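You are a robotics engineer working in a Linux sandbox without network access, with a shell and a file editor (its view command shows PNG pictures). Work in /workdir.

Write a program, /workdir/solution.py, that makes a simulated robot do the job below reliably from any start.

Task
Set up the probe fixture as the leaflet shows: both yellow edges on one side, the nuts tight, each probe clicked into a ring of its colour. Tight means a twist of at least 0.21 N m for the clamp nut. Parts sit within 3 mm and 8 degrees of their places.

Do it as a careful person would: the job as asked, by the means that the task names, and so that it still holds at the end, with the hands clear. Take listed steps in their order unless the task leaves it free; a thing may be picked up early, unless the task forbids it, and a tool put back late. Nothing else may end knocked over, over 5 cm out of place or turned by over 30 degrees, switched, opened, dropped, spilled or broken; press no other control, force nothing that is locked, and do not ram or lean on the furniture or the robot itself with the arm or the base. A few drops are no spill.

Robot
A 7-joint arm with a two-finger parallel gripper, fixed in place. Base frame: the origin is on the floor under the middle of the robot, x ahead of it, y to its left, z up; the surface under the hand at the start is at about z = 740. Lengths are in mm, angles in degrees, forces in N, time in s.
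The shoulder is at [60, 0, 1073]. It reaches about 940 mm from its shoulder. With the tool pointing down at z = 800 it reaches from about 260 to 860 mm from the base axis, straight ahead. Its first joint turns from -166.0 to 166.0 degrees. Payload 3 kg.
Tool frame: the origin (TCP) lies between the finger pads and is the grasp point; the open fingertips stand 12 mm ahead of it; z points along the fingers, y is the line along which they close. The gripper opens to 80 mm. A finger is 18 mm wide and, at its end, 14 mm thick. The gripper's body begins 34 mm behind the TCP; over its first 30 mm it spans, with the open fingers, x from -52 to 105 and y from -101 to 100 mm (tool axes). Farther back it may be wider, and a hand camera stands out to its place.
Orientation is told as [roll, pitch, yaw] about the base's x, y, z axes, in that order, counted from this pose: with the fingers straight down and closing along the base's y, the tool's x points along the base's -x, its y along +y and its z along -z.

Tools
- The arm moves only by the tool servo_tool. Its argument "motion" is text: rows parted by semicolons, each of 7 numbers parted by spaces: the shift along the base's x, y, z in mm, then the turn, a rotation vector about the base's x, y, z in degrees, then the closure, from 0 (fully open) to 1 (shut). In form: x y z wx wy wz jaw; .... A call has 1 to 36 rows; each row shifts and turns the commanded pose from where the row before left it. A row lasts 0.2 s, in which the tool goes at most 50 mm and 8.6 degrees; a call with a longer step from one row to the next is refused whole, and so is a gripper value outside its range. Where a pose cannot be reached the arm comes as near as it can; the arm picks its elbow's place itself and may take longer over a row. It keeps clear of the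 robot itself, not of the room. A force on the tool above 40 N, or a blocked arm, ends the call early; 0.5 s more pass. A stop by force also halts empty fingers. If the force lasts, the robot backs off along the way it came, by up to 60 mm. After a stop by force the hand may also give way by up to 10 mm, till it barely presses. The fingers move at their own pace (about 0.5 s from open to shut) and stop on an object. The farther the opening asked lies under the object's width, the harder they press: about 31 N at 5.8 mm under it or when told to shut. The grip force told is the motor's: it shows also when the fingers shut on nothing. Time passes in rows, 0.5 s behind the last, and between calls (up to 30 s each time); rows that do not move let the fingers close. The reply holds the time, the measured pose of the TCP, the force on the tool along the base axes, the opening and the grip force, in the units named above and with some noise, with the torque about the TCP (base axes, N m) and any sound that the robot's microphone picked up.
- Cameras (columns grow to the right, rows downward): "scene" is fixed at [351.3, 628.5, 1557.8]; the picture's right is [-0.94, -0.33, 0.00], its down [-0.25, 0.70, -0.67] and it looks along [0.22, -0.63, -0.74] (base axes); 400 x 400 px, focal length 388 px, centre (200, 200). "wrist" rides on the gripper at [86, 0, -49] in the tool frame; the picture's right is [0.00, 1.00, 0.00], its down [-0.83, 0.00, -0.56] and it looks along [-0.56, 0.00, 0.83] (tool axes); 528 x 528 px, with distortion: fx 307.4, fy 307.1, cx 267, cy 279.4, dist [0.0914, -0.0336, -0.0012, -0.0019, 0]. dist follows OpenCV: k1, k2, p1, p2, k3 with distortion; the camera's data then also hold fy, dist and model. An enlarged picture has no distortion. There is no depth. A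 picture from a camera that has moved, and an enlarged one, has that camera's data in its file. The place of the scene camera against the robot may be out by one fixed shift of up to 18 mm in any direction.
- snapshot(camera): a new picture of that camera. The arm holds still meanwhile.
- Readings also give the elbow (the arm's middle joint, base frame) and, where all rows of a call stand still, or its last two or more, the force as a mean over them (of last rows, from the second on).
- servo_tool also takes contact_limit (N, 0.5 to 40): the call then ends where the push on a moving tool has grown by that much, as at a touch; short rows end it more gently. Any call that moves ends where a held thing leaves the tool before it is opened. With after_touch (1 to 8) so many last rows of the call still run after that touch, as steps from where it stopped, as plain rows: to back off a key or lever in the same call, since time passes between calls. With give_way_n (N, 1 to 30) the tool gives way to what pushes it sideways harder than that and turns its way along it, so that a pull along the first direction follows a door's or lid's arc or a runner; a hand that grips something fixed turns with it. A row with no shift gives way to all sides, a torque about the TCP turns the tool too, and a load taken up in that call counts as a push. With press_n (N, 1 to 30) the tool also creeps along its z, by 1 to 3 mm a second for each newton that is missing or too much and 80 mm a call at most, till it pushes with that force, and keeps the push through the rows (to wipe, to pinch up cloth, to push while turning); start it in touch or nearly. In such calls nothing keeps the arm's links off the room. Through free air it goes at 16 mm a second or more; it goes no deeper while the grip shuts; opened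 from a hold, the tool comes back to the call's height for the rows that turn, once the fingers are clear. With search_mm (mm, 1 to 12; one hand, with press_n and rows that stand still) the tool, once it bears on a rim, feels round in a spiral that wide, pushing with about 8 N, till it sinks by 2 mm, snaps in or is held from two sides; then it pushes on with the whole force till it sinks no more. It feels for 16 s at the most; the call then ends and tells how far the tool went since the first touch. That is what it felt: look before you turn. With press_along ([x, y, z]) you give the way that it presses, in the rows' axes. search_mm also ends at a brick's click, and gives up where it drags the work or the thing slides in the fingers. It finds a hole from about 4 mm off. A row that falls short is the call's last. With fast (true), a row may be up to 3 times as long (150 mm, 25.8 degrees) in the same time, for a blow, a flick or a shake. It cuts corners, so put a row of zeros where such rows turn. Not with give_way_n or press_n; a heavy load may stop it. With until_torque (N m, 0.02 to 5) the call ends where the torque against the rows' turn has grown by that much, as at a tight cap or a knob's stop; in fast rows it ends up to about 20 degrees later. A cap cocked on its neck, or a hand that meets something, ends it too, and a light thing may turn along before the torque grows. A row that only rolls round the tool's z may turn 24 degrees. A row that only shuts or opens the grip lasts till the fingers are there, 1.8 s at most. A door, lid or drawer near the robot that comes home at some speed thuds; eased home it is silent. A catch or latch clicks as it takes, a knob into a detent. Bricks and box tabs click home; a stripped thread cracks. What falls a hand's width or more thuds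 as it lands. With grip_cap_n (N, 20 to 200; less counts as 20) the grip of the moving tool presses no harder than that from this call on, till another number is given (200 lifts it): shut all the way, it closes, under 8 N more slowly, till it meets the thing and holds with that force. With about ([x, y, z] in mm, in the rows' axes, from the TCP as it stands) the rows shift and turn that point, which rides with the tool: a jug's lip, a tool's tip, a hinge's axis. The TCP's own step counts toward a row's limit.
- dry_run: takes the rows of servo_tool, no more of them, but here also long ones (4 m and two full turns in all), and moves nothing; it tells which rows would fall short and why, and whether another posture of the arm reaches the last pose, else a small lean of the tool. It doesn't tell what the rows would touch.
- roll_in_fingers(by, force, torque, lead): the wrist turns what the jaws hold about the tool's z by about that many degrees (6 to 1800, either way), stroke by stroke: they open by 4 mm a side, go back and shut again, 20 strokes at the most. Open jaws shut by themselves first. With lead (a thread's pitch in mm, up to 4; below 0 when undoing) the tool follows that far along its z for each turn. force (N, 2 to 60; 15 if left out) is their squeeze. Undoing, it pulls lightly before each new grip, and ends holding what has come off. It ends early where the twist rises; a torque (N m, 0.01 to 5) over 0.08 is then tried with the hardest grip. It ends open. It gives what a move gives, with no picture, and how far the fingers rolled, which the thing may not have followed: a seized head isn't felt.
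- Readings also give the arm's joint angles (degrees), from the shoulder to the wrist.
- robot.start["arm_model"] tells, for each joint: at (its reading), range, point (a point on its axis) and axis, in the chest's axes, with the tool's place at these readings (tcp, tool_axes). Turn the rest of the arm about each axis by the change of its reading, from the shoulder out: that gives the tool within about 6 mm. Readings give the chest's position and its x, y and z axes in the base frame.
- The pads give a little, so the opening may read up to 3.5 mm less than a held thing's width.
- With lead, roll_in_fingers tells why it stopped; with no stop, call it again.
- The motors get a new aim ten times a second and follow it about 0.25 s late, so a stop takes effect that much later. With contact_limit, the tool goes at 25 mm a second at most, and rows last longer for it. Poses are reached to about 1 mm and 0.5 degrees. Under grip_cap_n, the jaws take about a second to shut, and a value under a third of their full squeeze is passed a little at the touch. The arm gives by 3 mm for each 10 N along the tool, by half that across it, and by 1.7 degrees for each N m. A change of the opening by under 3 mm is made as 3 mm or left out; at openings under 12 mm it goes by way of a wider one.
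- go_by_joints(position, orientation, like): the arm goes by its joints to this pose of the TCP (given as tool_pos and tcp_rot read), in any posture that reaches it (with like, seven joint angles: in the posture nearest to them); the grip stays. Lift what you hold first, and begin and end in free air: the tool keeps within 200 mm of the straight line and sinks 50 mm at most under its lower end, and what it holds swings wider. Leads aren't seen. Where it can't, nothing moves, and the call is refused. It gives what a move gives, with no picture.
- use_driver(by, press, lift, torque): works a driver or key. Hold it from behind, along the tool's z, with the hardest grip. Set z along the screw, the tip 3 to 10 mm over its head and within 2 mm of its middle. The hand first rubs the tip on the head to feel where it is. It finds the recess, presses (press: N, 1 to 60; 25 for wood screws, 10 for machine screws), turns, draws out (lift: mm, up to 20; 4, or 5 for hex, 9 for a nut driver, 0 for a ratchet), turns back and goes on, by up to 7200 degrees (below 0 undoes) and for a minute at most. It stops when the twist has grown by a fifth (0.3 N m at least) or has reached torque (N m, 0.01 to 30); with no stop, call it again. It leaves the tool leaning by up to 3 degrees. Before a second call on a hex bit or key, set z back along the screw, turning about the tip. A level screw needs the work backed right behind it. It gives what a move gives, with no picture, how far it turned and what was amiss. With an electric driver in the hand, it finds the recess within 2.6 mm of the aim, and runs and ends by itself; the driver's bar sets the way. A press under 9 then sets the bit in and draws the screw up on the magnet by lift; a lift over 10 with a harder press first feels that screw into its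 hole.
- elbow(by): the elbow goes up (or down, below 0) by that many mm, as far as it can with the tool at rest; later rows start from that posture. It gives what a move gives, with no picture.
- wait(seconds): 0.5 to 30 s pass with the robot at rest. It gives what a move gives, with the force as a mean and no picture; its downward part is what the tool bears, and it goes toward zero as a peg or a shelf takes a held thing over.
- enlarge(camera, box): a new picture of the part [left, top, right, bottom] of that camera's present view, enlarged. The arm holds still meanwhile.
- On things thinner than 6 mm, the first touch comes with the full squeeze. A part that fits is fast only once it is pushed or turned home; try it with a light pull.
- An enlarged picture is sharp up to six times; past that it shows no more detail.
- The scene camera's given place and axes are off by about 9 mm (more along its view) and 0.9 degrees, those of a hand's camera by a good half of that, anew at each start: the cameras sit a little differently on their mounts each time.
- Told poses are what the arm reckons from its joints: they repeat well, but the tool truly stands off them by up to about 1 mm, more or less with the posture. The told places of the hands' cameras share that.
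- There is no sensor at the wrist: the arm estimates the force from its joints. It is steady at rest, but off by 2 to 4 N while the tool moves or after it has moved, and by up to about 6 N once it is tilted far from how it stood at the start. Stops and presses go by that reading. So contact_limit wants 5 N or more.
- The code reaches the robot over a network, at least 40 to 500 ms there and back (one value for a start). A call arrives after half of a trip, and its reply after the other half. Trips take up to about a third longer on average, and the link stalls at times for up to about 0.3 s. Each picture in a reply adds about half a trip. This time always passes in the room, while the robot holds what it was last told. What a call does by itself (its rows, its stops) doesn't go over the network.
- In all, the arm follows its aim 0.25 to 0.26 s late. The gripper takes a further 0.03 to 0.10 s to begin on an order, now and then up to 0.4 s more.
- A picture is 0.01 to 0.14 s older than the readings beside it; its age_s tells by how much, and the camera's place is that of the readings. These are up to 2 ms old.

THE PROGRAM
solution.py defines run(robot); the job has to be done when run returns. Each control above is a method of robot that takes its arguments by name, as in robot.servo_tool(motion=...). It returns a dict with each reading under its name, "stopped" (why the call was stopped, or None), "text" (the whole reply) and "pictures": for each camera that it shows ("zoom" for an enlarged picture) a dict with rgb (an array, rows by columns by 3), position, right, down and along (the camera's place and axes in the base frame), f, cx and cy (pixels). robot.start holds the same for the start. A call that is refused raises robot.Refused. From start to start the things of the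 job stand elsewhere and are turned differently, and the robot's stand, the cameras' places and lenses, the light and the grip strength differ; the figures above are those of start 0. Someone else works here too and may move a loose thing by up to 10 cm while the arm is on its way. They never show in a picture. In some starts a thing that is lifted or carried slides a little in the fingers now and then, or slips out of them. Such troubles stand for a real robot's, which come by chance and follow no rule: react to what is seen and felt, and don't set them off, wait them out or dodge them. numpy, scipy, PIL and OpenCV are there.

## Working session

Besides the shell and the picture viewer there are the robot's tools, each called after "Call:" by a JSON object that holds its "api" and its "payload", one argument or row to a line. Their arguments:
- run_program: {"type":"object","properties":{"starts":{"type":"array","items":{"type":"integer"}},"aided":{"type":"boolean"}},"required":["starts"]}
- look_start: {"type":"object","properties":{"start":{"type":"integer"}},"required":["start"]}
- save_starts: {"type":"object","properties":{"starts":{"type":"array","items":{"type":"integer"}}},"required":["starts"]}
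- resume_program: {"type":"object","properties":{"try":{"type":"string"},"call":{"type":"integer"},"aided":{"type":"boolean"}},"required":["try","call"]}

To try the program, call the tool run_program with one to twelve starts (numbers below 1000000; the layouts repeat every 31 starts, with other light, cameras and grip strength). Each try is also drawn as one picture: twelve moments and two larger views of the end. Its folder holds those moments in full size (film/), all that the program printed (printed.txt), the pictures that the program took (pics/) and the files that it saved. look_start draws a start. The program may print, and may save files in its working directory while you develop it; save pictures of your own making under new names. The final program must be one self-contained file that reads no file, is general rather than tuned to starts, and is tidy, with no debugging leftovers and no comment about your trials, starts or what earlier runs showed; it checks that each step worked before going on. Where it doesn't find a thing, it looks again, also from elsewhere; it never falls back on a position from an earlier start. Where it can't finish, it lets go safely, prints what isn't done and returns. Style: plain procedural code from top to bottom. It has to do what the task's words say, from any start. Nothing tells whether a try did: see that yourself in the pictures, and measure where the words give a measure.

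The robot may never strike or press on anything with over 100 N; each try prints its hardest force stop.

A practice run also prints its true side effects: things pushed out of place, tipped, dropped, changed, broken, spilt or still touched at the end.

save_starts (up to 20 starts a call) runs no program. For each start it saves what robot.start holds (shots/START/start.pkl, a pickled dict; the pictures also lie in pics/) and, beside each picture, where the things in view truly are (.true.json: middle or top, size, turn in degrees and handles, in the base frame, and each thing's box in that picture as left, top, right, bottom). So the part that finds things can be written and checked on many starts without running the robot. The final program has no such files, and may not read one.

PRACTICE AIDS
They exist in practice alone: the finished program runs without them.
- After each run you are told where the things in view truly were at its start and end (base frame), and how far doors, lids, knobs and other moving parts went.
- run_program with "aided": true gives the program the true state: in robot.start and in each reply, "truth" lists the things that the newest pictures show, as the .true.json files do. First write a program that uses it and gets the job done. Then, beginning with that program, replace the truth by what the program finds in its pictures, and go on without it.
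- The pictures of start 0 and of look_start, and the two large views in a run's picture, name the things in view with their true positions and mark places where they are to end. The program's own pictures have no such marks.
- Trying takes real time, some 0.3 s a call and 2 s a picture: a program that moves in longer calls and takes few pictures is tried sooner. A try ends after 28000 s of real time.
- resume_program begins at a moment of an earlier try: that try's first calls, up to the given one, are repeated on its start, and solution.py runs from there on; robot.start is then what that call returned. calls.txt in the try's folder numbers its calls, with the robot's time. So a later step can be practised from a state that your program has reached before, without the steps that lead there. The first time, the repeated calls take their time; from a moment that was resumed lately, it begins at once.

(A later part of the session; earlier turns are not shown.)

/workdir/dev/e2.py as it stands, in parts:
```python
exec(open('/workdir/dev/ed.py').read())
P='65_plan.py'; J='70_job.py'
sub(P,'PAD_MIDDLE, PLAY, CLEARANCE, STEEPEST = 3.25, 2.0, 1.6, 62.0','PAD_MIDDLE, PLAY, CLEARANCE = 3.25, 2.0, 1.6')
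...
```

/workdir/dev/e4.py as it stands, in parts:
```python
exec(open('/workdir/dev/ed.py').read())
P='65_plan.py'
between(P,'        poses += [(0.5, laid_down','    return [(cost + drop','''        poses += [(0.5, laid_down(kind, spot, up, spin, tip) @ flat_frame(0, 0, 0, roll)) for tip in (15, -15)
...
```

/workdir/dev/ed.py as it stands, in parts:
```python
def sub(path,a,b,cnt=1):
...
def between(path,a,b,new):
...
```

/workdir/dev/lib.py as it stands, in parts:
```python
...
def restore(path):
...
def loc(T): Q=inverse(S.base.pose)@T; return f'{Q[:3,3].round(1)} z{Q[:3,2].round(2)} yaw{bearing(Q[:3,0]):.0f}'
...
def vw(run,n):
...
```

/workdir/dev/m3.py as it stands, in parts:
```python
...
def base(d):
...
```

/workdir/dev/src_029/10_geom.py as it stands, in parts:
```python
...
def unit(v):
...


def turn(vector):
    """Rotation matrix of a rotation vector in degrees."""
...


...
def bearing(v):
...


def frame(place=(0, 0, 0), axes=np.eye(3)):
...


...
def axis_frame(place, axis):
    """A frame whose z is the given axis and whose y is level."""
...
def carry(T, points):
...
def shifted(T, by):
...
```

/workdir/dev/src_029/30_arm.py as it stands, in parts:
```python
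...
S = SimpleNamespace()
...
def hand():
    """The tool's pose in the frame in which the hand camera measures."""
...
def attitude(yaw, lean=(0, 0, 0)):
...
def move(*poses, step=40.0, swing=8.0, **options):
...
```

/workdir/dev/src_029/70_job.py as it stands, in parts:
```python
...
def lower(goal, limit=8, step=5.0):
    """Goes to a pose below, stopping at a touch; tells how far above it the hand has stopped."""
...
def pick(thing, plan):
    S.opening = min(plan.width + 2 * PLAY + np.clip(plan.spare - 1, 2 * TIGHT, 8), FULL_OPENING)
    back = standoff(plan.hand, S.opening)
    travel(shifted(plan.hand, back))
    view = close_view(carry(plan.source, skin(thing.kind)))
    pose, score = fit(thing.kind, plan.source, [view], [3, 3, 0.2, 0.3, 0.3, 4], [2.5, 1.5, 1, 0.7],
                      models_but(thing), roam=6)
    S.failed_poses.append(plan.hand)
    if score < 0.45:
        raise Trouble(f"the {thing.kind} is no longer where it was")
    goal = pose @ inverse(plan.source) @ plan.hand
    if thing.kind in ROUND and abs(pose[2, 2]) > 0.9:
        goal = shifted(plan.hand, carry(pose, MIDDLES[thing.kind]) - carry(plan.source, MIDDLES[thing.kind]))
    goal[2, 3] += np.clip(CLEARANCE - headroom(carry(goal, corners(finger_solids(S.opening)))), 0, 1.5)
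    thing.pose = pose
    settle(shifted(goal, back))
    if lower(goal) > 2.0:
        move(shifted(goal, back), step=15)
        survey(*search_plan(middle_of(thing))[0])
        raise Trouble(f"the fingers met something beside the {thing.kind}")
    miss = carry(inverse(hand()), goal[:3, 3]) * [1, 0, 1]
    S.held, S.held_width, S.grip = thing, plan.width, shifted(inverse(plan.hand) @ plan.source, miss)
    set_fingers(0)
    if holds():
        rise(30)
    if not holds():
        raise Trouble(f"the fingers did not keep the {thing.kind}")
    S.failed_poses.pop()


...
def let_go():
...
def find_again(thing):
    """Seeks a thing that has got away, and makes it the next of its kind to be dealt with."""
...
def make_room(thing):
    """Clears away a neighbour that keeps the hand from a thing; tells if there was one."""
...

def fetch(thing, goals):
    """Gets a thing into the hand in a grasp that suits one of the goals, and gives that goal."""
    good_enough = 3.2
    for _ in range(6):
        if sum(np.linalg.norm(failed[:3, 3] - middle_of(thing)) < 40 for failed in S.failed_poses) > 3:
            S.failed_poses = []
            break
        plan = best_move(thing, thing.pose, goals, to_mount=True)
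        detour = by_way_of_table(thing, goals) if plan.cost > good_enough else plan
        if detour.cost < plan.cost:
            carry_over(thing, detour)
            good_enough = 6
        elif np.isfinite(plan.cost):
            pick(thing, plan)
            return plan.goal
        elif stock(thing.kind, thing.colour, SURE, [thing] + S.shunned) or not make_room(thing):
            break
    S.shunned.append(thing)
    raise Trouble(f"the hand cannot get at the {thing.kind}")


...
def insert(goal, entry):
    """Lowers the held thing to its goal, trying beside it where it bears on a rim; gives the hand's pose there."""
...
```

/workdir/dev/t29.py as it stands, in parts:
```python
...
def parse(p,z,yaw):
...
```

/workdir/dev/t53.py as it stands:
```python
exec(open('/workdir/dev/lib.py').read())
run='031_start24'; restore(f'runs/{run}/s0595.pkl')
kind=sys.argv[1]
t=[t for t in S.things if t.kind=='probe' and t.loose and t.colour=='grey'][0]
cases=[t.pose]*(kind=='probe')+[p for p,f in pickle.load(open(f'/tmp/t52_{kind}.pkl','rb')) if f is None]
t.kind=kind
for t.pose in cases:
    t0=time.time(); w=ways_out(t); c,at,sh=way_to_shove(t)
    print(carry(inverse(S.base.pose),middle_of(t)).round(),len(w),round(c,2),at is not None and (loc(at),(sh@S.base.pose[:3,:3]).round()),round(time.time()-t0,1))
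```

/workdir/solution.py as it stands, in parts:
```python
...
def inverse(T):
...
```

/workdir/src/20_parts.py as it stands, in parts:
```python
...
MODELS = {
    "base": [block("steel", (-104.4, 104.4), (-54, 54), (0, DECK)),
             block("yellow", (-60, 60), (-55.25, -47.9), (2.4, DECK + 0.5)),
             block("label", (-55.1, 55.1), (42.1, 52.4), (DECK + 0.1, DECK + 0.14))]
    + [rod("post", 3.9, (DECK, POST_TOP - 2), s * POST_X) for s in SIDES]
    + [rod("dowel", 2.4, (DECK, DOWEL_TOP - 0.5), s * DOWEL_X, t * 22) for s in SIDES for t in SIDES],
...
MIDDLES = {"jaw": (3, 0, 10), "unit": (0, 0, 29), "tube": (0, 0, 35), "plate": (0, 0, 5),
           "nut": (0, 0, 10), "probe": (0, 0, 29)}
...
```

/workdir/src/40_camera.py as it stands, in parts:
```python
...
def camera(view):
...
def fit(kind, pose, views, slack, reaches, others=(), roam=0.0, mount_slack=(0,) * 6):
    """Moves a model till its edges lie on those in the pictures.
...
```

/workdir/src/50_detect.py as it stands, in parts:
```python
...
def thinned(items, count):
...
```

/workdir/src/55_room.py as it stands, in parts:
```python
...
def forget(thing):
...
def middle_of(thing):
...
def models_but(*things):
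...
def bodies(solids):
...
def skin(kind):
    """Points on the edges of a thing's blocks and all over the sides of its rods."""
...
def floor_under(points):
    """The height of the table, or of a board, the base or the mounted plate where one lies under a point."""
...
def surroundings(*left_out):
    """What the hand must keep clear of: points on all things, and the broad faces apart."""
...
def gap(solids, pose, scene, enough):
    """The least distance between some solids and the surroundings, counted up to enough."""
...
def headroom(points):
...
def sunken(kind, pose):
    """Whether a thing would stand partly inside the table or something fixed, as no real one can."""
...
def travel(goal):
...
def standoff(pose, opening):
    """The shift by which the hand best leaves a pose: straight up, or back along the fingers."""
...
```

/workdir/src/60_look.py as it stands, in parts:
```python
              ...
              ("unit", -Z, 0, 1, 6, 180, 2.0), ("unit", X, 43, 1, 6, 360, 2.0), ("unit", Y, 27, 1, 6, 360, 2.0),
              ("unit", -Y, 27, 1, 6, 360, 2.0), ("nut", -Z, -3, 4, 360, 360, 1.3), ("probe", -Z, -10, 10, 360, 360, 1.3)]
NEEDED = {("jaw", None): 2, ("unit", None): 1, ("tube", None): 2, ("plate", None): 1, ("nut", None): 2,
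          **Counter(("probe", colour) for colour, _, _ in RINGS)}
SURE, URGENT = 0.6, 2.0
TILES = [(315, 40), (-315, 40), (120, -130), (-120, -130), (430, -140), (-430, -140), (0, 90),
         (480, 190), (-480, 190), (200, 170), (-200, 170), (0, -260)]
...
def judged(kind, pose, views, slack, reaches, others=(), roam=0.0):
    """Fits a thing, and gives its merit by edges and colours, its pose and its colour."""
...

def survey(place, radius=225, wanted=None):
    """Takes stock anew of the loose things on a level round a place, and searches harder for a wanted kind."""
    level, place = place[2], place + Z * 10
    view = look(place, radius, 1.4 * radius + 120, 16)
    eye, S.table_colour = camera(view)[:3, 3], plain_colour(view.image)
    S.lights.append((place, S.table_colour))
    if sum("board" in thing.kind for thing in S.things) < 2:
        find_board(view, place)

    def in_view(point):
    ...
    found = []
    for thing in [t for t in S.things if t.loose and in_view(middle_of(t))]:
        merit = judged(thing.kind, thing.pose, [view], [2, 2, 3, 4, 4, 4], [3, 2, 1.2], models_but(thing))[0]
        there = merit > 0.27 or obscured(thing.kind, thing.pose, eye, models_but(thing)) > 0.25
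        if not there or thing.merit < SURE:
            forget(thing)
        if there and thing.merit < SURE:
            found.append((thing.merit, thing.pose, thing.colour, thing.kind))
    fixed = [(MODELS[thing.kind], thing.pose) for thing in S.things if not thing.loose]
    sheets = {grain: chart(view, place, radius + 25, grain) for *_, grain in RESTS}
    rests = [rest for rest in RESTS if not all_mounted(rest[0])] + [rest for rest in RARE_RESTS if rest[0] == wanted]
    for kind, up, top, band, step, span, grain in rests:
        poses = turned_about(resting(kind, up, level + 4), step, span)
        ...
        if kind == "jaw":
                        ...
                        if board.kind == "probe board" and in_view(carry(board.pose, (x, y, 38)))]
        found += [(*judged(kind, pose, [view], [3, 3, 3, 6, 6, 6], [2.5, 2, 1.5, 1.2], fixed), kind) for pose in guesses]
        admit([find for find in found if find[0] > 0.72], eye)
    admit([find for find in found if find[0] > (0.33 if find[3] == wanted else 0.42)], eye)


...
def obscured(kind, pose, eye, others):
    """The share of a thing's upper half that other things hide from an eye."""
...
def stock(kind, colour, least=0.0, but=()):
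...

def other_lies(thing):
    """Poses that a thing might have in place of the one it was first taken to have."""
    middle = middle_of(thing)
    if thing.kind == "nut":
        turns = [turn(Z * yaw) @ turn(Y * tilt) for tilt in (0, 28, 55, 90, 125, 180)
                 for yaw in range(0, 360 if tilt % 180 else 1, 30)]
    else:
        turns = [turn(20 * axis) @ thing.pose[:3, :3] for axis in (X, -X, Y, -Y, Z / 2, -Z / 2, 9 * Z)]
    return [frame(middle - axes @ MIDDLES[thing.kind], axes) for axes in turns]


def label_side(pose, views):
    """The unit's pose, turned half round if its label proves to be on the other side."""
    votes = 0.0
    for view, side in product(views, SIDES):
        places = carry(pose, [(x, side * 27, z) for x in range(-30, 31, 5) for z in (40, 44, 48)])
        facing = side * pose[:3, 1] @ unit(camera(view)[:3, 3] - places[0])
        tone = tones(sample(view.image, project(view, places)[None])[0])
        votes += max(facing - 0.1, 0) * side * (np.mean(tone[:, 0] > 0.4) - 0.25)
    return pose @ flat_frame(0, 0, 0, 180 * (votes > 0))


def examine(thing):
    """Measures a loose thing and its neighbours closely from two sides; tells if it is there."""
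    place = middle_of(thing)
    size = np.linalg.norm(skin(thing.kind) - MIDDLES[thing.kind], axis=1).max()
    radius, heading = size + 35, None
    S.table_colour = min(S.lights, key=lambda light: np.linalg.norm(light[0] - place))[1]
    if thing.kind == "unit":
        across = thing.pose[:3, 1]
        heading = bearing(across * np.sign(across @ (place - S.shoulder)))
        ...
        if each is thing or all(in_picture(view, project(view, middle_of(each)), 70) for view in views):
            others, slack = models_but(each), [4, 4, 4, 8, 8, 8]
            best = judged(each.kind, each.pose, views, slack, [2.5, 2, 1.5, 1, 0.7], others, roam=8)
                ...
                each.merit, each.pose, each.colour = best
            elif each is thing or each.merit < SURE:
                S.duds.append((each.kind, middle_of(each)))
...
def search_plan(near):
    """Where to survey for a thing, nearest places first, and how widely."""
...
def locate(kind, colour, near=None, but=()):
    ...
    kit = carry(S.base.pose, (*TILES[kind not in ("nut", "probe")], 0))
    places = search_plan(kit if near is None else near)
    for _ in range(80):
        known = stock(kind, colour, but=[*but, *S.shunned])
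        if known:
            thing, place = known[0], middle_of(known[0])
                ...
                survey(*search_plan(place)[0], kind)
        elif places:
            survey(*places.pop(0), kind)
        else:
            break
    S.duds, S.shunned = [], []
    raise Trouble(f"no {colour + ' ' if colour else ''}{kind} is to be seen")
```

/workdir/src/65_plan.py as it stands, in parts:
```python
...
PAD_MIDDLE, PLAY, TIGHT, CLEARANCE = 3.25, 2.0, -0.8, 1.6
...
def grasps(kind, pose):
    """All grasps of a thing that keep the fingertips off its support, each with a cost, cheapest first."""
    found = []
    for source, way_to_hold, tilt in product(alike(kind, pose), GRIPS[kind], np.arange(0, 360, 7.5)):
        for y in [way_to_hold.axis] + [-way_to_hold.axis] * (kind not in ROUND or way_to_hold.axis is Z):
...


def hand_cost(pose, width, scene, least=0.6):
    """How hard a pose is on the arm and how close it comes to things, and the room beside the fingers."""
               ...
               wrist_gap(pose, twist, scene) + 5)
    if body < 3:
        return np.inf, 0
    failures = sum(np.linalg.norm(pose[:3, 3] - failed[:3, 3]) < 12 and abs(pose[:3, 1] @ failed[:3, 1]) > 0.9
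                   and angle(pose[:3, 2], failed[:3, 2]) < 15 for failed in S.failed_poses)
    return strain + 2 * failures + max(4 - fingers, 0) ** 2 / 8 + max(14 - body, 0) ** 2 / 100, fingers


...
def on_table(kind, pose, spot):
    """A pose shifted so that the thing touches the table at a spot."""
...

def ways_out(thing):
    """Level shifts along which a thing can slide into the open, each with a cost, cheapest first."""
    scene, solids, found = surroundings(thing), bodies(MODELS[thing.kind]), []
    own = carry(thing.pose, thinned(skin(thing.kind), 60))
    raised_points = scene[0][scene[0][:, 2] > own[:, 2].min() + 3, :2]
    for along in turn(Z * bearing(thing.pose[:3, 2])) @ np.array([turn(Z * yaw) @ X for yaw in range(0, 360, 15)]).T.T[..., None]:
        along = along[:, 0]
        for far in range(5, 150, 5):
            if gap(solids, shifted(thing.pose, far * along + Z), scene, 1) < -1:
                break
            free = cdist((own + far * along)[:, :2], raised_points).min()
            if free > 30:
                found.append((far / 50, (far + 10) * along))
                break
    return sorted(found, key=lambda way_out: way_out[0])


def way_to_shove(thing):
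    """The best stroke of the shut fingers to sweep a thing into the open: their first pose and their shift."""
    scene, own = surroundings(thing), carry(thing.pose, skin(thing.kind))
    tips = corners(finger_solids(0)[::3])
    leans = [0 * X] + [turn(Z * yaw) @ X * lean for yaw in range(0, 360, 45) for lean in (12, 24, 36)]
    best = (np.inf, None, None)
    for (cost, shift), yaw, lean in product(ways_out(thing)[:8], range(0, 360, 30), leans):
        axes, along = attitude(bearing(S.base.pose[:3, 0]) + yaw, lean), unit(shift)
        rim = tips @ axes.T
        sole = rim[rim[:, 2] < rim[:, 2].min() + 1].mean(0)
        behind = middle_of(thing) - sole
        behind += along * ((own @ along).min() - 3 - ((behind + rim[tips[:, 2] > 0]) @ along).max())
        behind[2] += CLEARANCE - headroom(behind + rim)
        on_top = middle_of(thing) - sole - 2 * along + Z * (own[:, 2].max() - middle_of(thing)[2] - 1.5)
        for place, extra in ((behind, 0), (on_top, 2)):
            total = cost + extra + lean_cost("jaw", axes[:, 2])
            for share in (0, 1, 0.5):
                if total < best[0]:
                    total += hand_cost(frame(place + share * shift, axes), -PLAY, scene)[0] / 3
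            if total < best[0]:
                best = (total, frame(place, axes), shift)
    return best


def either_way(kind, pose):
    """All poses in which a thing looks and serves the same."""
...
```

```bash
cd /workdir; cat > /tmp/e3.py <<'E'
import sys; sys.path.insert(0,'dev'); from ed import *
between('65_plan.py','def ways_out(','def either_way(','''def ways_out(thing):
    """The shortest level shifts by which a thing can slide into the open."""
    scene, solids, shifts = surroundings(thing), bodies(MODELS[thing.kind]), []
    own = carry(thing.pose, thinned(skin(thing.kind), 60))
    walls = scene[0][scene[0][:, 2] > own[:, 2].min() + 3, :2]
    for yaw in range(0, 360, 20):
        along = turn(Z * yaw) @ S.base.pose[:3, 0]
        for far in range(5, 150, 5):
            if gap(solids, shifted(thing.pose, far * along + Z), scene, 1) < -1:
                break
            if cdist((own + far * along)[:, :2], walls).min() > 25:
                shifts.append((far + 10) * along)
                break
    return sorted(shifts, key=np.linalg.norm)[:8]


def way_to_shove(thing):
    """The best stroke of the shut fingers, from behind a thing or on top of it: its cost, first pose and shift."""
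    scene, own, middle = surroundings(thing), carry(thing.pose, skin(thing.kind)), middle_of(thing)
    tips = np.array(list(product((-9, 9), (-15, 15), [12])))
    leans = [0 * X] + [turn(Z * yaw) @ S.base.pose[:3, 0] * lean for yaw in range(0, 360, 45) for lean in (15, 27, 36)]
    best = (np.inf, None, None)
    for shift, yaw, lean in product(ways_out(thing), range(0, 360, 30), leans):
        axes, along = attitude(bearing(S.base.pose[:3, 0]) + yaw, lean), unit(shift)
        rim = tips @ axes.T
        centred = middle - rim[rim[:, 2] < rim[:, 2].min() + 1].mean(0)
        behind = centred + along * (np.min(own @ along) - 3 - np.max((centred + rim) @ along))
        behind[2] += CLEARANCE - headroom(behind + rim)
        on_top = centred - 2 * along + Z * (own[:, 2].max() - middle[2] - 1.5)
        for place, extra in ((behind, 0), (on_top, 2)):
            cost = extra + np.linalg.norm(shift) / 50 + np.linalg.norm(lean) / 40
            for share in (0, 1, 0.5):
                if cost < best[0]:
                    cost += hand_cost(frame(place + share * shift, axes), -PLAY, scene)[0] / 3
            if cost < best[0]:
                best = (cost, frame(place, axes), shift)
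    return best


''')
sub('65_plan.py','''    if body < 3:
        return np.inf, 0
''','''    if body < 1:
        return np.inf, 0
''')
sub('65_plan.py','''    return strain + 2 * failures + max(4 - fingers, 0) ** 2 / 8 + max(14 - body, 0) ** 2 / 100, fingers''',
'''    tightness = max(4 - fingers, 0) ** 2 / 8 + max(14 - body, 0) ** 2 / 100 + max(3 - body, 0)
    return strain + 2 * failures + tightness, fingers''')
sub('70_job.py','''def fetch(thing, goals):''','''def shove(thing):
    """Sweeps a thing that no grasp reaches into the open; tells if there was a way to."""
    cost, at, shift = way_to_shove(thing)
    if np.isinf(cost):
        return False
    S.opening, S.failed_poses = 0, S.failed_poses + [at]
    travel(shifted(at, standoff(at, 0)))
    lower(at, step=3)
    move(shifted(hand(), shift), step=4, contact_limit=14)
    let_go()
    find_again(thing)
    return True


def fetch(thing, goals):''')
sub('70_job.py','''    good_enough = 3.2
    for _ in range(6):''','''    good_enough, spares = 3.2, stock(thing.kind, thing.colour, SURE, [thing] + S.shunned)
    for _ in range(6):''')
sub('70_job.py','''        elif stock(thing.kind, thing.colour, SURE, [thing] + S.shunned) or not make_room(thing):
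            break
    S.shunned.append(thing)
''','''        elif spares or not make_room(thing):
            break
    if spares or not shove(thing):
        S.shunned.append(thing)
''')
# pick: fit with and without roaming
sub('70_job.py','''    pose, score = fit(thing.kind, plan.source, [view], [3, 3, 0.2, 0.3, 0.3, 4], [2.5, 1.5, 1, 0.7],
                      models_but(thing), roam=6)
''','''    pose, score = max((fit(thing.kind, plan.source, [view], [3, 3, 0.2, 0.3, 0.3, 4], [2.5, 1.5, 1, 0.7],
                           models_but(thing), roam) for roam in (0, 6)), key=lambda item: item[1])
''')
# survey
between('60_look.py','''    found = []
    for thing in [t for t in S.things if t.loose and in_view''','''    fixed = [(MODELS''','''    found = recheck([thing for thing in S.things if thing.loose and in_view(middle_of(thing))], view)
''')
sub('60_look.py','''def survey(place''','''def recheck(things, view):
    """Forgets the things that a picture does not bear out; gives those back as finds that may still be there."""
    finds = []
    for thing in things:
        others = models_but(thing)
        merit, pose, colour = judged(thing.kind, thing.pose, [view], [2, 2, 3, 4, 4, 4], [3, 2, 1.2], others)
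        unseen = obscured(thing.kind, thing.pose, camera(view)[:3, 3], others) > 0.25
        moved = np.linalg.norm(carry(pose, MIDDLES[thing.kind]) - middle_of(thing))
        if thing.merit < SURE or not unseen and (merit < 0.4 or colour != thing.colour or moved > 4):
            forget(thing)
            if unseen or merit > 0.27:
                finds.append((min(thing.merit, SURE - 0.02), thing.pose, thing.colour, thing.kind))
    return finds


def survey(place''')
sub('60_look.py','''        found += [(*judged(kind, pose, [view], [3, 3, 3, 6, 6, 6], [2.5, 2, 1.5, 1.2], fixed), kind) for pose in guesses]
''','''        for guess in guesses:
            merit, pose, colour = judged(kind, guess, [view], [3, 3, 3, 6, 6, 6], [2.5, 2, 1.5, 1.2], fixed)
            found.append((merit * (0.65 if merit > 0.3 and sunken(kind, pose) else 1), pose, colour, kind))
''')
sub('60_look.py','''              ("unit", -Y, 27, 1, 6, 360, 2.0), ("nut", -Z, -3, 4, 360, 360, 1.3), ("probe", -Z, -10, 10, 360, 360, 1.3)]''',
'''              ("unit", -Y, 27, 1, 6, 360, 2.0), ("nut", -Z, -3, 4, 360, 360, 1.3),
              ("probe", -Z, -10, 10, 360, 360, 1.3)]''')
between('60_look.py','def other_lies(','def label_side(','''def other_lies(thing):
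    """Poses that a thing might have in place of the one it was taken to have, each with how far it may roam."""
    middle = middle_of(thing)
    if thing.kind == "nut":
        turns = [turn(Z * yaw) @ turn(Y * tilt) for tilt in (0, 28, 55, 90, 125, 180)
                 for yaw in range(0, 360 if tilt % 180 else 1, 30)]
    else:
        turns = [turn(20 * axis) @ thing.pose[:3, :3] for axis in (X, -X, Y, -Y, Z / 2, -Z / 2, 9 * Z)]
    lies = [(frame(middle - axes @ MIDDLES[thing.kind], axes), 8) for axes in turns]
    if thing.kind in ("tube", "probe") and abs(thing.pose[2, 2]) < 0.4:
        level = axis_frame(np.zeros(3), thing.pose[:3, 2] * [1, 1, 0])
        level = on_table(thing.kind, level, np.array([*middle[:2], floor_under(middle[None])[0]]))
        lies += [(shifted(level, aside * level[:3, 1]), 0) for aside in range(-8, 9, 4)]
    return lies


def measure(thing, views, thorough):
    """The best fit of a known thing in some pictures: its merit, pose and colour."""
    def tried(starts, reaches):
        fits = [judged(thing.kind, pose, views, [4, 4, 4, 8, 8, 8], reaches, models_but(thing), roam)
                for pose, roam in starts]
        return sorted(fits, key=lambda item: -item[0])

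    fits = tried([(thing.pose, 0), (thing.pose, 8)], [2.5, 2, 1.5, 1, 0.7])
    if thorough and fits[0][0] < 0.75:
        fits += tried([(pose, 0) for _, pose, _ in tried(other_lies(thing), [2.5, 2, 1.5])[:4]], [2, 1.5, 1, 0.7])
    return max([each for each in fits if not sunken(thing.kind, each[1])] + [(0, None, None)], key=lambda item: item[0])


''')
between('60_look.py','''            others, slack = models_but(each)''','''            elif each is thing or''','''            best = measure(each, views, each is thing)
            if best[0] > (0.46 if each is thing else 0.5):
                each.merit, each.pose, each.colour = best
''')
sub('60_look.py','''        elif places:
            survey(*places.pop(0), kind)
        else:
            break
''','''        elif suspects and len(places) < 2 * len(TILES):
            suspect = suspects.pop(0)
            if any(suspect is thing for thing in S.things):
                examine(suspect)
        elif places:
            survey(*places.pop(0), kind)
        else:
            break
''')
sub('60_look.py','''    places = search_plan(kit if near is None else near)
''','''    places = search_plan(kit if near is None else near)
    suspects = [thing for thing in S.things if thing.loose and thing.kind == kind and thing.colour != colour]
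    suspects.sort(key=lambda thing: np.linalg.norm(middle_of(thing) - places[0][0]))
''')
E
python /tmp/e3.py; cat dev/ed.py; sed -n '/^def examine/,/^def locate/p' src/60_look.py;  (python dev/t53.py probe > /tmp/a.txt 2>&1 &  python dev/t53.py nut > /tmp/b.txt 2>&1; wait); cat /tmp/a.txt /tmp/b.txt
```

```text
def sub(path,a,b,cnt=1):
    path='/workdir/src/'+path if not path.startswith('dev') else '/workdir/'+path
    s=open(path).read(); assert a in s,(path,a); open(path,'w').write(s.replace(a,b,cnt))
def between(path,a,b,new):
    path='/workdir/src/'+path if not path.startswith('dev') else '/workdir/'+path
    s=open(path).read(); i=s.index(a); j=s.index(b,i) if b else len(s); open(path,'w').write(s[:i]+new+s[j:])
def examine(thing):
    """Measures a loose thing and its neighbours closely from two sides; tells if it is there."""
    place = middle_of(thing)
    size = np.linalg.norm(skin(thing.kind) - MIDDLES[thing.kind], axis=1).max()
    radius, heading = size + 35, None
    S.table_colour = min(S.lights, key=lambda light: np.linalg.norm(light[0] - place))[1]
    if thing.kind == "unit":
        across = thing.pose[:3, 1]
        heading = bearing(across * np.sign(across @ (place - S.shoulder)))
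    views = [look(place, radius, 130 + 1.7 * radius, 32, heading, subject=thing)]
    views.append(look(place, radius, 130 + 1.7 * radius, 16, unlike=views, subject=thing))
    for each in [thing] + [t for t in S.things if t.loose and t is not thing]:
        if each is thing or all(in_picture(view, project(view, middle_of(each)), 70) for view in views):
            best = measure(each, views, each is thing)
            if best[0] > (0.46 if each is thing else 0.5):
                each.merit, each.pose, each.colour = best
            elif each is thing or each.merit < SURE:
                S.duds.append((each.kind, middle_of(each)))
                forget(each)
                if each is thing:
                    return False
    for board in [t for t in S.things if "board" in t.kind and np.linalg.norm(t.pose[:3, 3] - place) < 190]:
        pose, score = fit(board.kind, board.pose, views, [2, 2, 0, 0, 0, 0.4], [3, 2, 1.2], models_but(board))
        board.pose = pose if score > 0.5 else board.pose
    if thing.kind == "unit":
        thing.pose = label_side(thing.pose, views)
    return True


def search_plan(near):
    """Where to survey for a thing, nearest places first, and how widely."""
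    tiles = sorted(carry(S.base.pose, [(x, y, 0) for x, y in TILES]), key=lambda tile: np.linalg.norm(tile - near))
    tops = [carry(t.pose, (0, 0, PLATE_TOP - PLATE_FOOT)) for t in S.things if t.kind == "plate" and not t.loose]
    return ([(near * [1, 1, 0] + Z * S.table, 160)] + [(top, 130) for top in tops]
            + [(tile, radius) for radius in (225, 160) for tile in tiles])


def locate(kind, colour, near=None, but=()):
[ 28. -62.   6.] 8 3.57 ('[ 12.2 -45.5  35.3] z[-0.42  0.42 -0.81] yaw84', array([ 20., -35.,   0.])) 7.0
[-75.  71.   6.] 8 2.21 ('[-94.2  37.5  30.6] z[-0.   -0.59 -0.81] yaw-90', array([23., 39.,  0.])) 6.6
[-22.  51.  20.] 8 4.06 ('[-29.1  47.2  44. ] z[-0.42 -0.42 -0.81] yaw-84', array([-6., 34.,  0.])) 7.1
[115. -21.   6.] 8 2.55 ('[101.1 -25.8  30.6] z[-0.59  0.   -0.81] yaw180', array([38., 14.,  0.])) 6.1
[66. 66.  6.] 8 2.39 ('[84.1 47.6 35.3] z[ 0.42 -0.42 -0.81] yaw-96', array([-23.,  39.,   0.])) 6.9
[ 84. -19.  20.] 6 inf False 4.8
[-91. -30.  20.] 8 5.61 ('[-89.  -29.1  39.3] z[ 0.    0.59 -0.81] yaw90', array([-56., -21.,   0.])) 8.5
[ 56. -67.   6.] 8 3.46 ('[ 93.  -55.9  32.7] z[-0.42  0.42 -0.81] yaw117', array([-85., -31.,   0.])) 9.4
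[-8. 52. 20.] 8 3.62 ('[-15.   48.4  44. ] z[-0.42 -0.42 -0.81] yaw-84', array([-15.,  26.,   0.])) 6.7
[32. 68. 14.] 8 1.6 ('[10.8 47.7 30.4] z[-0.   -0.45 -0.89] yaw-90', array([34., 29.,  0.])) 5.4
[32. 73. 14.] 8 1.5 ('[28.4 52.5 30.4] z[-0.   -0.45 -0.89] yaw-90', array([ 5., 30.,  0.])) 3.5
[-23.  66.   7.] 8 2.5 ('[-1.6 47.1 30.6] z[-0.   -0.59 -0.81] yaw-90', array([-42.,  35.,   0.])) 8.3
[-46. -51.  28.] 8 3.9 ('[-35.8 -45.   58.8] z[ 0.32  0.32 -0.89] yaw93', array([ -6., -34.,   0.])) 8.4
[-26.  66.   7.] 8 2.59 ('[-4.3 47.1 30.6] z[-0.   -0.59 -0.81] yaw-90', array([-42.,  35.,   0.])) 9.9
[ 1. 41. 28.] 8 inf False 6.5
[-81.  28.  21.] 7 inf False 5.2
[-26. -43.  28.] 6 inf False 4.3
[-26. -48.  28.] 8 4.33 ('[-26.8 -43.3  55.2] z[ 0.    0.45 -0.89] yaw90', array([ 18., -30.,   0.])) 5.5
[-122.   -3.   10.] 8 2.7 ('[-105.1   26.8   32.7] z[ 0.42 -0.42 -0.81] yaw-27', array([-28., -48.,   0.])) 8.0
```

```bash
cd /workdir; cat dev/build.py; python dev/build.py dev/log.py; python -c "
import ast;ast.parse(open('solution.py').read())"; awk 'length>120{print FILENAME": "FNR}' src/*.py; cat > dev/t55.py <<'E'
exec(open('/workdir/dev/lib.py').read())
run='031_start1'; restore(f'runs/{run}/s0633.pkl')
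S.lights=S.lights
for n in (642,651,687,696):
    restore(f'runs/{run}/s0633.pkl'); v=vw(run,n)
    import re
    l=[l for l in open(f'runs/{run}/log.txt') if l.startswith(f'[{n}] survey')][0]
    p=np.array(re.search(r'survey \[(.*?)\]',l)[1].split(),float)
    look=lambda *a,**k:v
    t0=time.time(); survey(carry(S.base.pose,p),160,'tube')
    print(n,round(time.time()-t0,1),[(t.colour or t.kind,round(t.merit,2),carry(inverse(S.base.pose),middle_of(t)).round().tolist()) for t in S.things if t.loose and t.kind=='tube'])
t=[t for t in S.things if t.loose and t.kind=='tube' and carry(inverse(S.base.pose),middle_of(t))[0]<-470][0]
for ns in ((681,684),(690,693),(1126,1129)):
    t0=time.time(); m=measure(t,[vw(run,n) for n in ns],True); print(m[0],loc(m[1]),time.time()-t0)
E
python dev/t55.py
```

```text
import sys,glob
mods=sorted(glob.glob('/workdir/src/*.py'))
s=''.join(open(m).read() for m in mods)
for extra in sys.argv[1:]: s+='\n\n'+open(extra).read()
open('/workdir/solution.py','w').write(s)
compile(s,'solution.py','exec')
print(len(s.splitlines()),'lines')
2036 lines
642 3.8 [('tube', np.float64(0.65), [-490.0, -109.0, 8.0]), ('tube', np.float64(0.88), [-223.0, 223.0, 9.0]), ('tube', np.float64(0.66), [-420.0, 72.0, 44.0]), ('tube', np.float64(0.62), [-69.0, 43.0, 23.0]), ('tube', np.float64(0.67), [-34.0, 1.0, 23.0]), ('tube', np.float64(0.8), [291.0, -90.0, 18.0]), ('tube', np.float64(0.72), [326.0, -90.0, 16.0])]
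651 4.1 [('tube', np.float64(0.65), [-490.0, -109.0, 8.0]), ('tube', np.float64(0.88), [-223.0, 223.0, 9.0]), ('tube', np.float64(0.66), [-420.0, 72.0, 44.0]), ('tube', np.float64(0.62), [-69.0, 43.0, 23.0]), ('tube', np.float64(0.67), [-34.0, 1.0, 23.0]), ('tube', np.float64(0.8), [291.0, -90.0, 18.0]), ('tube', np.float64(0.72), [326.0, -90.0, 16.0])]
687 2.3 [('tube', np.float64(0.65), [-490.0, -109.0, 8.0]), ('tube', np.float64(0.88), [-223.0, 223.0, 9.0]), ('tube', np.float64(0.66), [-420.0, 72.0, 44.0]), ('tube', np.float64(0.62), [-69.0, 43.0, 23.0]), ('tube', np.float64(0.67), [-34.0, 1.0, 23.0]), ('tube', np.float64(0.8), [291.0, -90.0, 18.0]), ('tube', np.float64(0.72), [326.0, -90.0, 16.0])]
696 2.7 [('tube', np.float64(0.65), [-490.0, -109.0, 8.0]), ('tube', np.float64(0.88), [-223.0, 223.0, 9.0]), ('tube', np.float64(0.66), [-420.0, 72.0, 44.0]), ('tube', np.float64(0.62), [-69.0, 43.0, 23.0]), ('tube', np.float64(0.67), [-34.0, 1.0, 23.0]), ('tube', np.float64(0.8), [291.0, -90.0, 18.0]), ('tube', np.float64(0.72), [326.0, -90.0, 16.0])]
0.7588875438891038 [-506.3 -140.6    8.2] z[0.61 0.79 0.  ] yaw-16 1.3749022483825684
0.5723612189911521 [-506.5 -140.9    8.7] z[ 0.61  0.79 -0.  ] yaw145 1.3160502910614014
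0.6897977370621833 [-506.3 -140.9    8.5] z[ 0.61  0.79 -0.  ] yaw-43 1.3367974758148193
```

Call:
{"api": "run_program", "payload": {
  "starts": [1,16,24,7,9,11],
  "aided": true
}}

```text
start 1: the program ran to its end; ended at 1653 s after 862 calls; force stops 1, the hardest at 42 N; side effects: none; picture: runs/032_start1/film.png
truly, at the start (base frame, mm): nest jaw middle [607.0, 303.0, 758.0], turned 147.0 degrees; spacer tube middle [696.0, 345.0, 783.0], turned 2.0 degrees; nest jaw middle [510.0, 224.0, 756.0], turned -62.0 degrees; spacer tube middle [514.0, 411.0, 748.0], turned -127.0 degrees; master unit middle [618.0, 102.0, 775.0], turned -94.0 degrees; probe plate middle [755.0, 235.0, 765.0], turned -90.0 degrees; clamp nut middle [793.0, -403.0, 756.0], turned 146.0 degrees; clamp nut middle [736.0, -295.0, 756.0], turned -11.0 degrees; brown probe middle [541.0, -411.0, 754.0], turned 77.0 degrees; black probe middle [606.0, -331.0, 754.0], turned -65.0 degrees; grey probe middle [643.0, -433.0, 754.0], turned 62.0 degrees; brown probe middle [598.0, -434.0, 754.0], turned -4.0 degrees; black probe middle [769.0, -482.0, 754.0], turned 57.0 degrees; grey probe middle [545.0, -338.0, 754.0], turned 12.0 degrees; red probe middle [576.0, -337.0, 754.0], turned -159.0 degrees; blue probe middle [661.0, -487.0, 754.0], turned -55.0 degrees
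truly, at the end (base frame, mm): nest jaw middle [620.0, -27.0, 764.0], turned 90.0 degrees; spacer tube middle [619.0, 12.0, 789.0], turned 156.0 degrees; nest jaw middle [619.0, -122.0, 764.0], turned -90.0 degrees; spacer tube middle [619.0, -160.0, 789.0], turned -128.0 degrees; master unit middle [619.0, -75.0, 783.0], turned -91.0 degrees; probe plate middle [619.0, -75.0, 829.0], turned -90.0 degrees; clamp nut middle [619.0, 11.0, 842.0], turned 133.0 degrees; clamp nut middle [619.0, -161.0, 842.0], turned -17.0 degrees; brown probe middle [601.0, -108.0, 837.0], turned -166.0 degrees; black probe middle [619.0, -108.0, 837.0], turned -165.0 degrees; grey probe middle [638.0, -42.0, 837.0], turned 0.0 degrees; brown probe middle [602.0, -42.0, 837.0], turned -136.0 degrees; black probe middle [620.0, -42.0, 837.0], turned -105.0 degrees; grey probe middle [637.0, -108.0, 837.0], turned -16.0 degrees; red probe middle [606.0, -75.0, 837.0], turned -15.0 degrees; blue probe middle [633.0, -75.0, 837.0], turned 14.0 degrees

start 16: the program ran to its end; ended at 2074 s after 812 calls; force stops 1, the hardest at 40 N; side effects: none; picture: runs/032_start16/film.png
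truly, at the start (base frame, mm): nest jaw middle [473.0, 235.0, 750.0], turned 18.0 degrees; spacer tube middle [667.0, 262.0, 783.0], turned -77.0 degrees; nest jaw middle [593.0, 258.0, 758.0], turned 0.0 degrees; spacer tube middle [569.0, 349.0, 783.0], turned 13.0 degrees; master unit middle [617.0, 160.0, 777.0], turned -2.0 degrees; probe plate middle [757.0, 233.0, 765.0], turned -90.0 degrees; clamp nut middle [678.0, -452.0, 756.0], turned 57.0 degrees; clamp nut middle [774.0, -450.0, 756.0], turned -144.0 degrees; brown probe middle [583.0, -457.0, 754.0], turned 61.0 degrees; black probe middle [562.0, -211.0, 746.0], turned 96.0 degrees; grey probe middle [673.0, -368.0, 754.0], turned 5.0 degrees; brown probe middle [646.0, -337.0, 754.0], turned 31.0 degrees; black probe middle [682.0, -539.0, 746.0], turned 93.0 degrees; grey probe middle [608.0, -421.0, 754.0], turned -21.0 degrees; red probe middle [543.0, -475.0, 754.0], turned -38.0 degrees; blue probe middle [544.0, -403.0, 754.0], turned 102.0 degrees
truly, at the end (base frame, mm): nest jaw middle [619.0, -26.0, 764.0], turned 90.0 degrees; spacer tube middle [620.0, -159.0, 789.0], turned 162.0 degrees; nest jaw middle [620.0, -122.0, 764.0], turned -90.0 degrees; spacer tube middle [619.0, 12.0, 789.0], turned 157.0 degrees; master unit middle [619.0, -73.0, 783.0], turned -90.0 degrees; probe plate middle [618.0, -73.0, 829.0], turned -90.0 degrees; clamp nut middle [619.0, 12.0, 842.0], turned 166.0 degrees; clamp nut middle [619.0, -160.0, 842.0], turned -121.0 degrees; brown probe middle [600.0, -40.0, 837.0], turned -165.0 degrees; black probe middle [619.0, -106.0, 837.0], turned 74.0 degrees; grey probe middle [637.0, -106.0, 837.0], turned -45.0 degrees; brown probe middle [601.0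, -106.0, 837.0], turned -159.0 degrees; black probe middle [618.0, -40.0, 837.0], turned 0.0 degrees; grey probe middle [636.0, -40.0, 837.0], turned 0.0 degrees; red probe middle [604.0, -74.0, 837.0], turned 15.0 degrees; blue probe middle [633.0, -73.0, 837.0], turned 16.0 degrees

start 24: the program ran to its end; ended at 1582 s after 784 calls; force stops 0; side effects: none; picture: runs/032_start24/film.png
truly, at the start (base frame, mm): nest jaw middle [570.0, 279.0, 758.0], turned 92.0 degrees; spacer tube middle [650.0, 390.0, 783.0], turned -31.0 degrees; nest jaw middle [472.0, 370.0, 750.0], turned 43.0 degrees; spacer tube middle [654.0, 276.0, 783.0], turned -165.0 degrees; master unit middle [615.0, 213.0, 777.0], turned -2.0 degrees; probe plate middle [755.0, 285.0, 765.0], turned -90.0 degrees; clamp nut middle [794.0, -415.0, 756.0], turned 127.0 degrees; clamp nut middle [786.0, -217.0, 756.0], turned -30.0 degrees; brown probe middle [606.0, -396.0, 754.0], turned -35.0 degrees; black probe middle [534.0, -248.0, 754.0], turned 107.0 degrees; grey probe middle [562.0, -406.0, 754.0], turned 92.0 degrees; brown probe middle [604.0, -427.0, 754.0], turned 63.0 degrees; black probe middle [665.0, -437.0, 754.0], turned -16.0 degrees; grey probe middle [638.0, -388.0, 754.0], turned -38.0 degrees; red probe middle [668.0, -368.0, 754.0], turned 71.0 degrees; blue probe middle [640.0, -333.0, 754.0], turned 92.0 degrees
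truly, at the end (base frame, mm): nest jaw middle [619.0, 37.0, 764.0], turned -90.0 degrees; spacer tube middle [620.0, 61.0, 789.0], turned -17.0 degrees; nest jaw middle [619.0, -73.0, 764.0], turned -90.0 degrees; spacer tube middle [619.0, -111.0, 789.0], turned -144.0 degrees; master unit middle [619.0, -25.0, 783.0], turned -90.0 degrees; probe plate middle [619.0, -25.0, 829.0], turned -90.0 degrees; clamp nut middle [619.0, 61.0, 842.0], turned -78.0 degrees; clamp nut middle [619.0, -111.0, 842.0], turned -18.0 degrees; brown probe middle [601.0, -58.0, 837.0], turned -166.0 degrees; black probe middle [619.0, -58.0, 837.0], turned -134.0 degrees; grey probe middle [637.0, 8.0, 837.0], turned -1.0 degrees; brown probe middle [601.0, 8.0, 837.0], turned -118.0 degrees; black probe middle [619.0, 8.0, 837.0], turned -150.0 degrees; grey probe middle [637.0, -58.0, 837.0], turned -15.0 degrees; red probe middle [605.0, -25.0, 837.0], turned -14.0 degrees; blue probe middle [633.0, -25.0, 837.0], turned 15.0 degrees

start 7: the program ran to its end; ended at 1798 s after 769 calls; force stops 1, the hardest at 40 N; side effects: none; picture: runs/032_start7/film.png
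truly, at the start (base frame, mm): nest jaw middle [534.0, 334.0, 758.0], turned 74.0 degrees; spacer tube middle [639.0, 451.0, 748.0], turned -4.0 degrees; nest jaw middle [504.0, 242.0, 755.0], turned 30.0 degrees; spacer tube middle [693.0, 204.0, 783.0], turned 175.0 degrees; master unit middle [615.0, 213.0, 777.0], turned -2.0 degrees; probe plate middle [755.0, 285.0, 765.0], turned -90.0 degrees; clamp nut middle [693.0, -272.0, 756.0], turned -80.0 degrees; clamp nut middle [783.0, -353.0, 756.0], turned -82.0 degrees; brown probe middle [610.0, -413.0, 754.0], turned 51.0 degrees; black probe middle [481.0, -198.0, 746.0], turned 12.0 degrees; grey probe middle [604.0, -301.0, 754.0], turned -10.0 degrees; brown probe middle [650.0, -430.0, 754.0], turned 109.0 degrees; grey probe middle [570.0, -346.0, 754.0], turned 73.0 degrees; red probe middle [541.0, -365.0, 754.0], turned 98.0 degrees; blue probe middle [607.0, -363.0, 754.0], turned -30.0 degrees; fixture base middle [620.0, -25.0, 794.0], turned -90.0 degrees
truly, at the end (base frame, mm): nest jaw middle [618.0, -74.0, 764.0], turned -92.0 degrees; spacer tube middle [616.0, -112.0, 789.0], turned -99.0 degrees; nest jaw middle [620.0, 22.0, 764.0], turned 89.0 degrees; spacer tube middle [620.0, 59.0, 789.0], turned -158.0 degrees; master unit middle [619.0, -26.0, 783.0], turned -91.0 degrees; probe plate middle [619.0, -26.0, 829.0], turned -91.0 degrees; clamp nut middle [617.0, -112.0, 842.0], turned -77.0 degrees; clamp nut middle [621.0, 60.0, 842.0], turned 0.0 degrees; brown probe middle [602.0, 7.0, 837.0], turned -120.0 degrees; black probe middle [618.0, -59.0, 837.0], turned -113.0 degrees; grey probe middle [638.0, 7.0, 837.0], turned 0.0 degrees; brown probe middle [601.0, -58.0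, 837.0], turned -131.0 degrees; black probe middle [620.0, 7.0, 837.0], turned -120.0 degrees; grey probe middle [636.0, -59.0, 837.0], turned -48.0 degrees; red probe middle [605.0, -25.0, 837.0], turned 15.0 degrees; blue probe middle [633.0, -26.0, 837.0], turned -15.0 degrees

start 9: the program ran to its end; ended at 1291 s after 552 calls; force stops 0; side effects: none; picture: runs/032_start9/film.png
truly, at the start (base frame, mm): nest jaw middle [705.0, -119.0, 758.0], turned -138.0 degrees; spacer tube middle [839.0, -183.0, 775.0], turned 31.0 degrees; nest jaw middle [603.0, -120.0, 757.0], turned 24.0 degrees; spacer tube middle [874.0, -271.0, 775.0], turned 127.0 degrees; master unit middle [654.0, -237.0, 777.0], turned -139.0 degrees; probe plate middle [771.0, -297.0, 765.0], turned -135.0 degrees; clamp nut middle [295.0, -827.0, 756.0], turned 145.0 degrees; clamp nut middle [333.0, -672.0, 756.0], turned -62.0 degrees; brown probe middle [207.0, -671.0, 754.0], turned 144.0 degrees; black probe middle [267.0, -494.0, 749.0], turned 53.0 degrees; grey probe middle [215.0, -631.0, 754.0], turned -87.0 degrees; brown probe middle [172.0, -710.0, 754.0], turned -16.0 degrees; black probe middle [361.0, -720.0, 754.0], turned -35.0 degrees; grey probe middle [245.0, -604.0, 754.0], turned 11.0 degrees; red probe middle [222.0, -712.0, 754.0], turned 72.0 degrees; blue probe middle [152.0, -616.0, 754.0], turned -64.0 degrees
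truly, at the end (base frame, mm): nest jaw middle [490.0, -385.0, 764.0], turned 45.0 degrees; spacer tube middle [517.0, -358.0, 789.0], turned 1.0 degrees; nest jaw middle [423.0, -453.0, 764.0], turned -135.0 degrees; spacer tube middle [396.0, -480.0, 789.0], turned -127.0 degrees; master unit middle [457.0, -419.0, 783.0], turned -135.0 degrees; probe plate middle [456.0, -419.0, 829.0], turned -135.0 degrees; clamp nut middle [322.0, -866.0, 751.0], turned 161.0 degrees; clamp nut middle [517.0, -358.0, 842.0], turned -112.0 degrees; brown probe middle [207.0, -671.0, 754.0], turned 144.0 degrees; black probe middle [267.0, -494.0, 749.0], turned 54.0 degrees; grey probe middle [215.0, -631.0, 754.0], turned -87.0 degrees; brown probe middle [172.0, -710.0, 754.0], turned -16.0 degrees; black probe middle [361.0, -720.0, 754.0], turned -35.0 degrees; grey probe middle [245.0, -604.0, 754.0], turned 11.0 degrees; red probe middle [222.0, -712.0, 754.0], turned 72.0 degrees; blue probe middle [152.0, -616.0, 754.0], turned -64.0 degrees
Not done: nuts, grey probe, black probe, brown probe, grey probe, black probe, brown probe, blue probe, red probe; the hand cannot get at the nut.

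start 11: the program ran to its end; ended at 1922 s after 923 calls; force stops 0; side effects: none; picture: runs/032_start11/film.png
truly, at the start (base frame, mm): nest jaw middle [532.0, 417.0, 758.0], turned 83.0 degrees; spacer tube middle [686.0, 419.0, 783.0], turned -35.0 degrees; nest jaw middle [507.0, 322.0, 756.0], turned -169.0 degrees; spacer tube middle [750.0, 464.0, 775.0], turned -149.0 degrees; master unit middle [615.0, 263.0, 777.0], turned -2.0 degrees; probe plate middle [755.0, 335.0, 765.0], turned -90.0 degrees; clamp nut middle [779.0, -391.0, 756.0], turned 179.0 degrees; clamp nut middle [776.0, -288.0, 756.0], turned -122.0 degrees; brown probe middle [670.0, -309.0, 754.0], turned -67.0 degrees; black probe middle [529.0, -168.0, 754.0], turned 143.0 degrees; grey probe middle [680.0, -251.0, 754.0], turned 38.0 degrees; brown probe middle [623.0, -277.0, 754.0], turned -72.0 degrees; black probe middle [728.0, -259.0, 754.0], turned 7.0 degrees; grey probe middle [578.0, -284.0, 754.0], turned 48.0 degrees; red probe middle [551.0, -331.0, 754.0], turned 8.0 degrees; blue probe middle [578.0, -234.0, 754.0], turned -69.0 degrees
truly, at the end (base frame, mm): nest jaw middle [620.0, 73.0, 764.0], turned 90.0 degrees; spacer tube middle [620.0, 112.0, 789.0], turned -111.0 degrees; nest jaw middle [620.0, -23.0, 764.0], turned -90.0 degrees; spacer tube middle [619.0, -60.0, 789.0], turned 91.0 degrees; master unit middle [620.0, 25.0, 783.0], turned -90.0 degrees; probe plate middle [620.0, 26.0, 829.0], turned -90.0 degrees; clamp nut middle [620.0, 111.0, 842.0], turned -107.0 degrees; clamp nut middle [620.0, -61.0, 842.0], turned -153.0 degrees; brown probe middle [602.0, -7.0, 837.0], turned -150.0 degrees; black probe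 middle [620.0, -7.0, 837.0], turned -152.0 degrees; grey probe middle [638.0, -7.0, 837.0], turned -46.0 degrees; brown probe middle [602.0, 59.0, 837.0], turned -119.0 degrees; black probe middle [620.0, 59.0, 837.0], turned -149.0 degrees; grey probe middle [638.0, 59.0, 837.0], turned 44.0 degrees; red probe middle [606.0, 26.0, 837.0], turned 14.0 degrees; blue probe middle [634.0, 26.0, 837.0], turned -15.0 degrees
```

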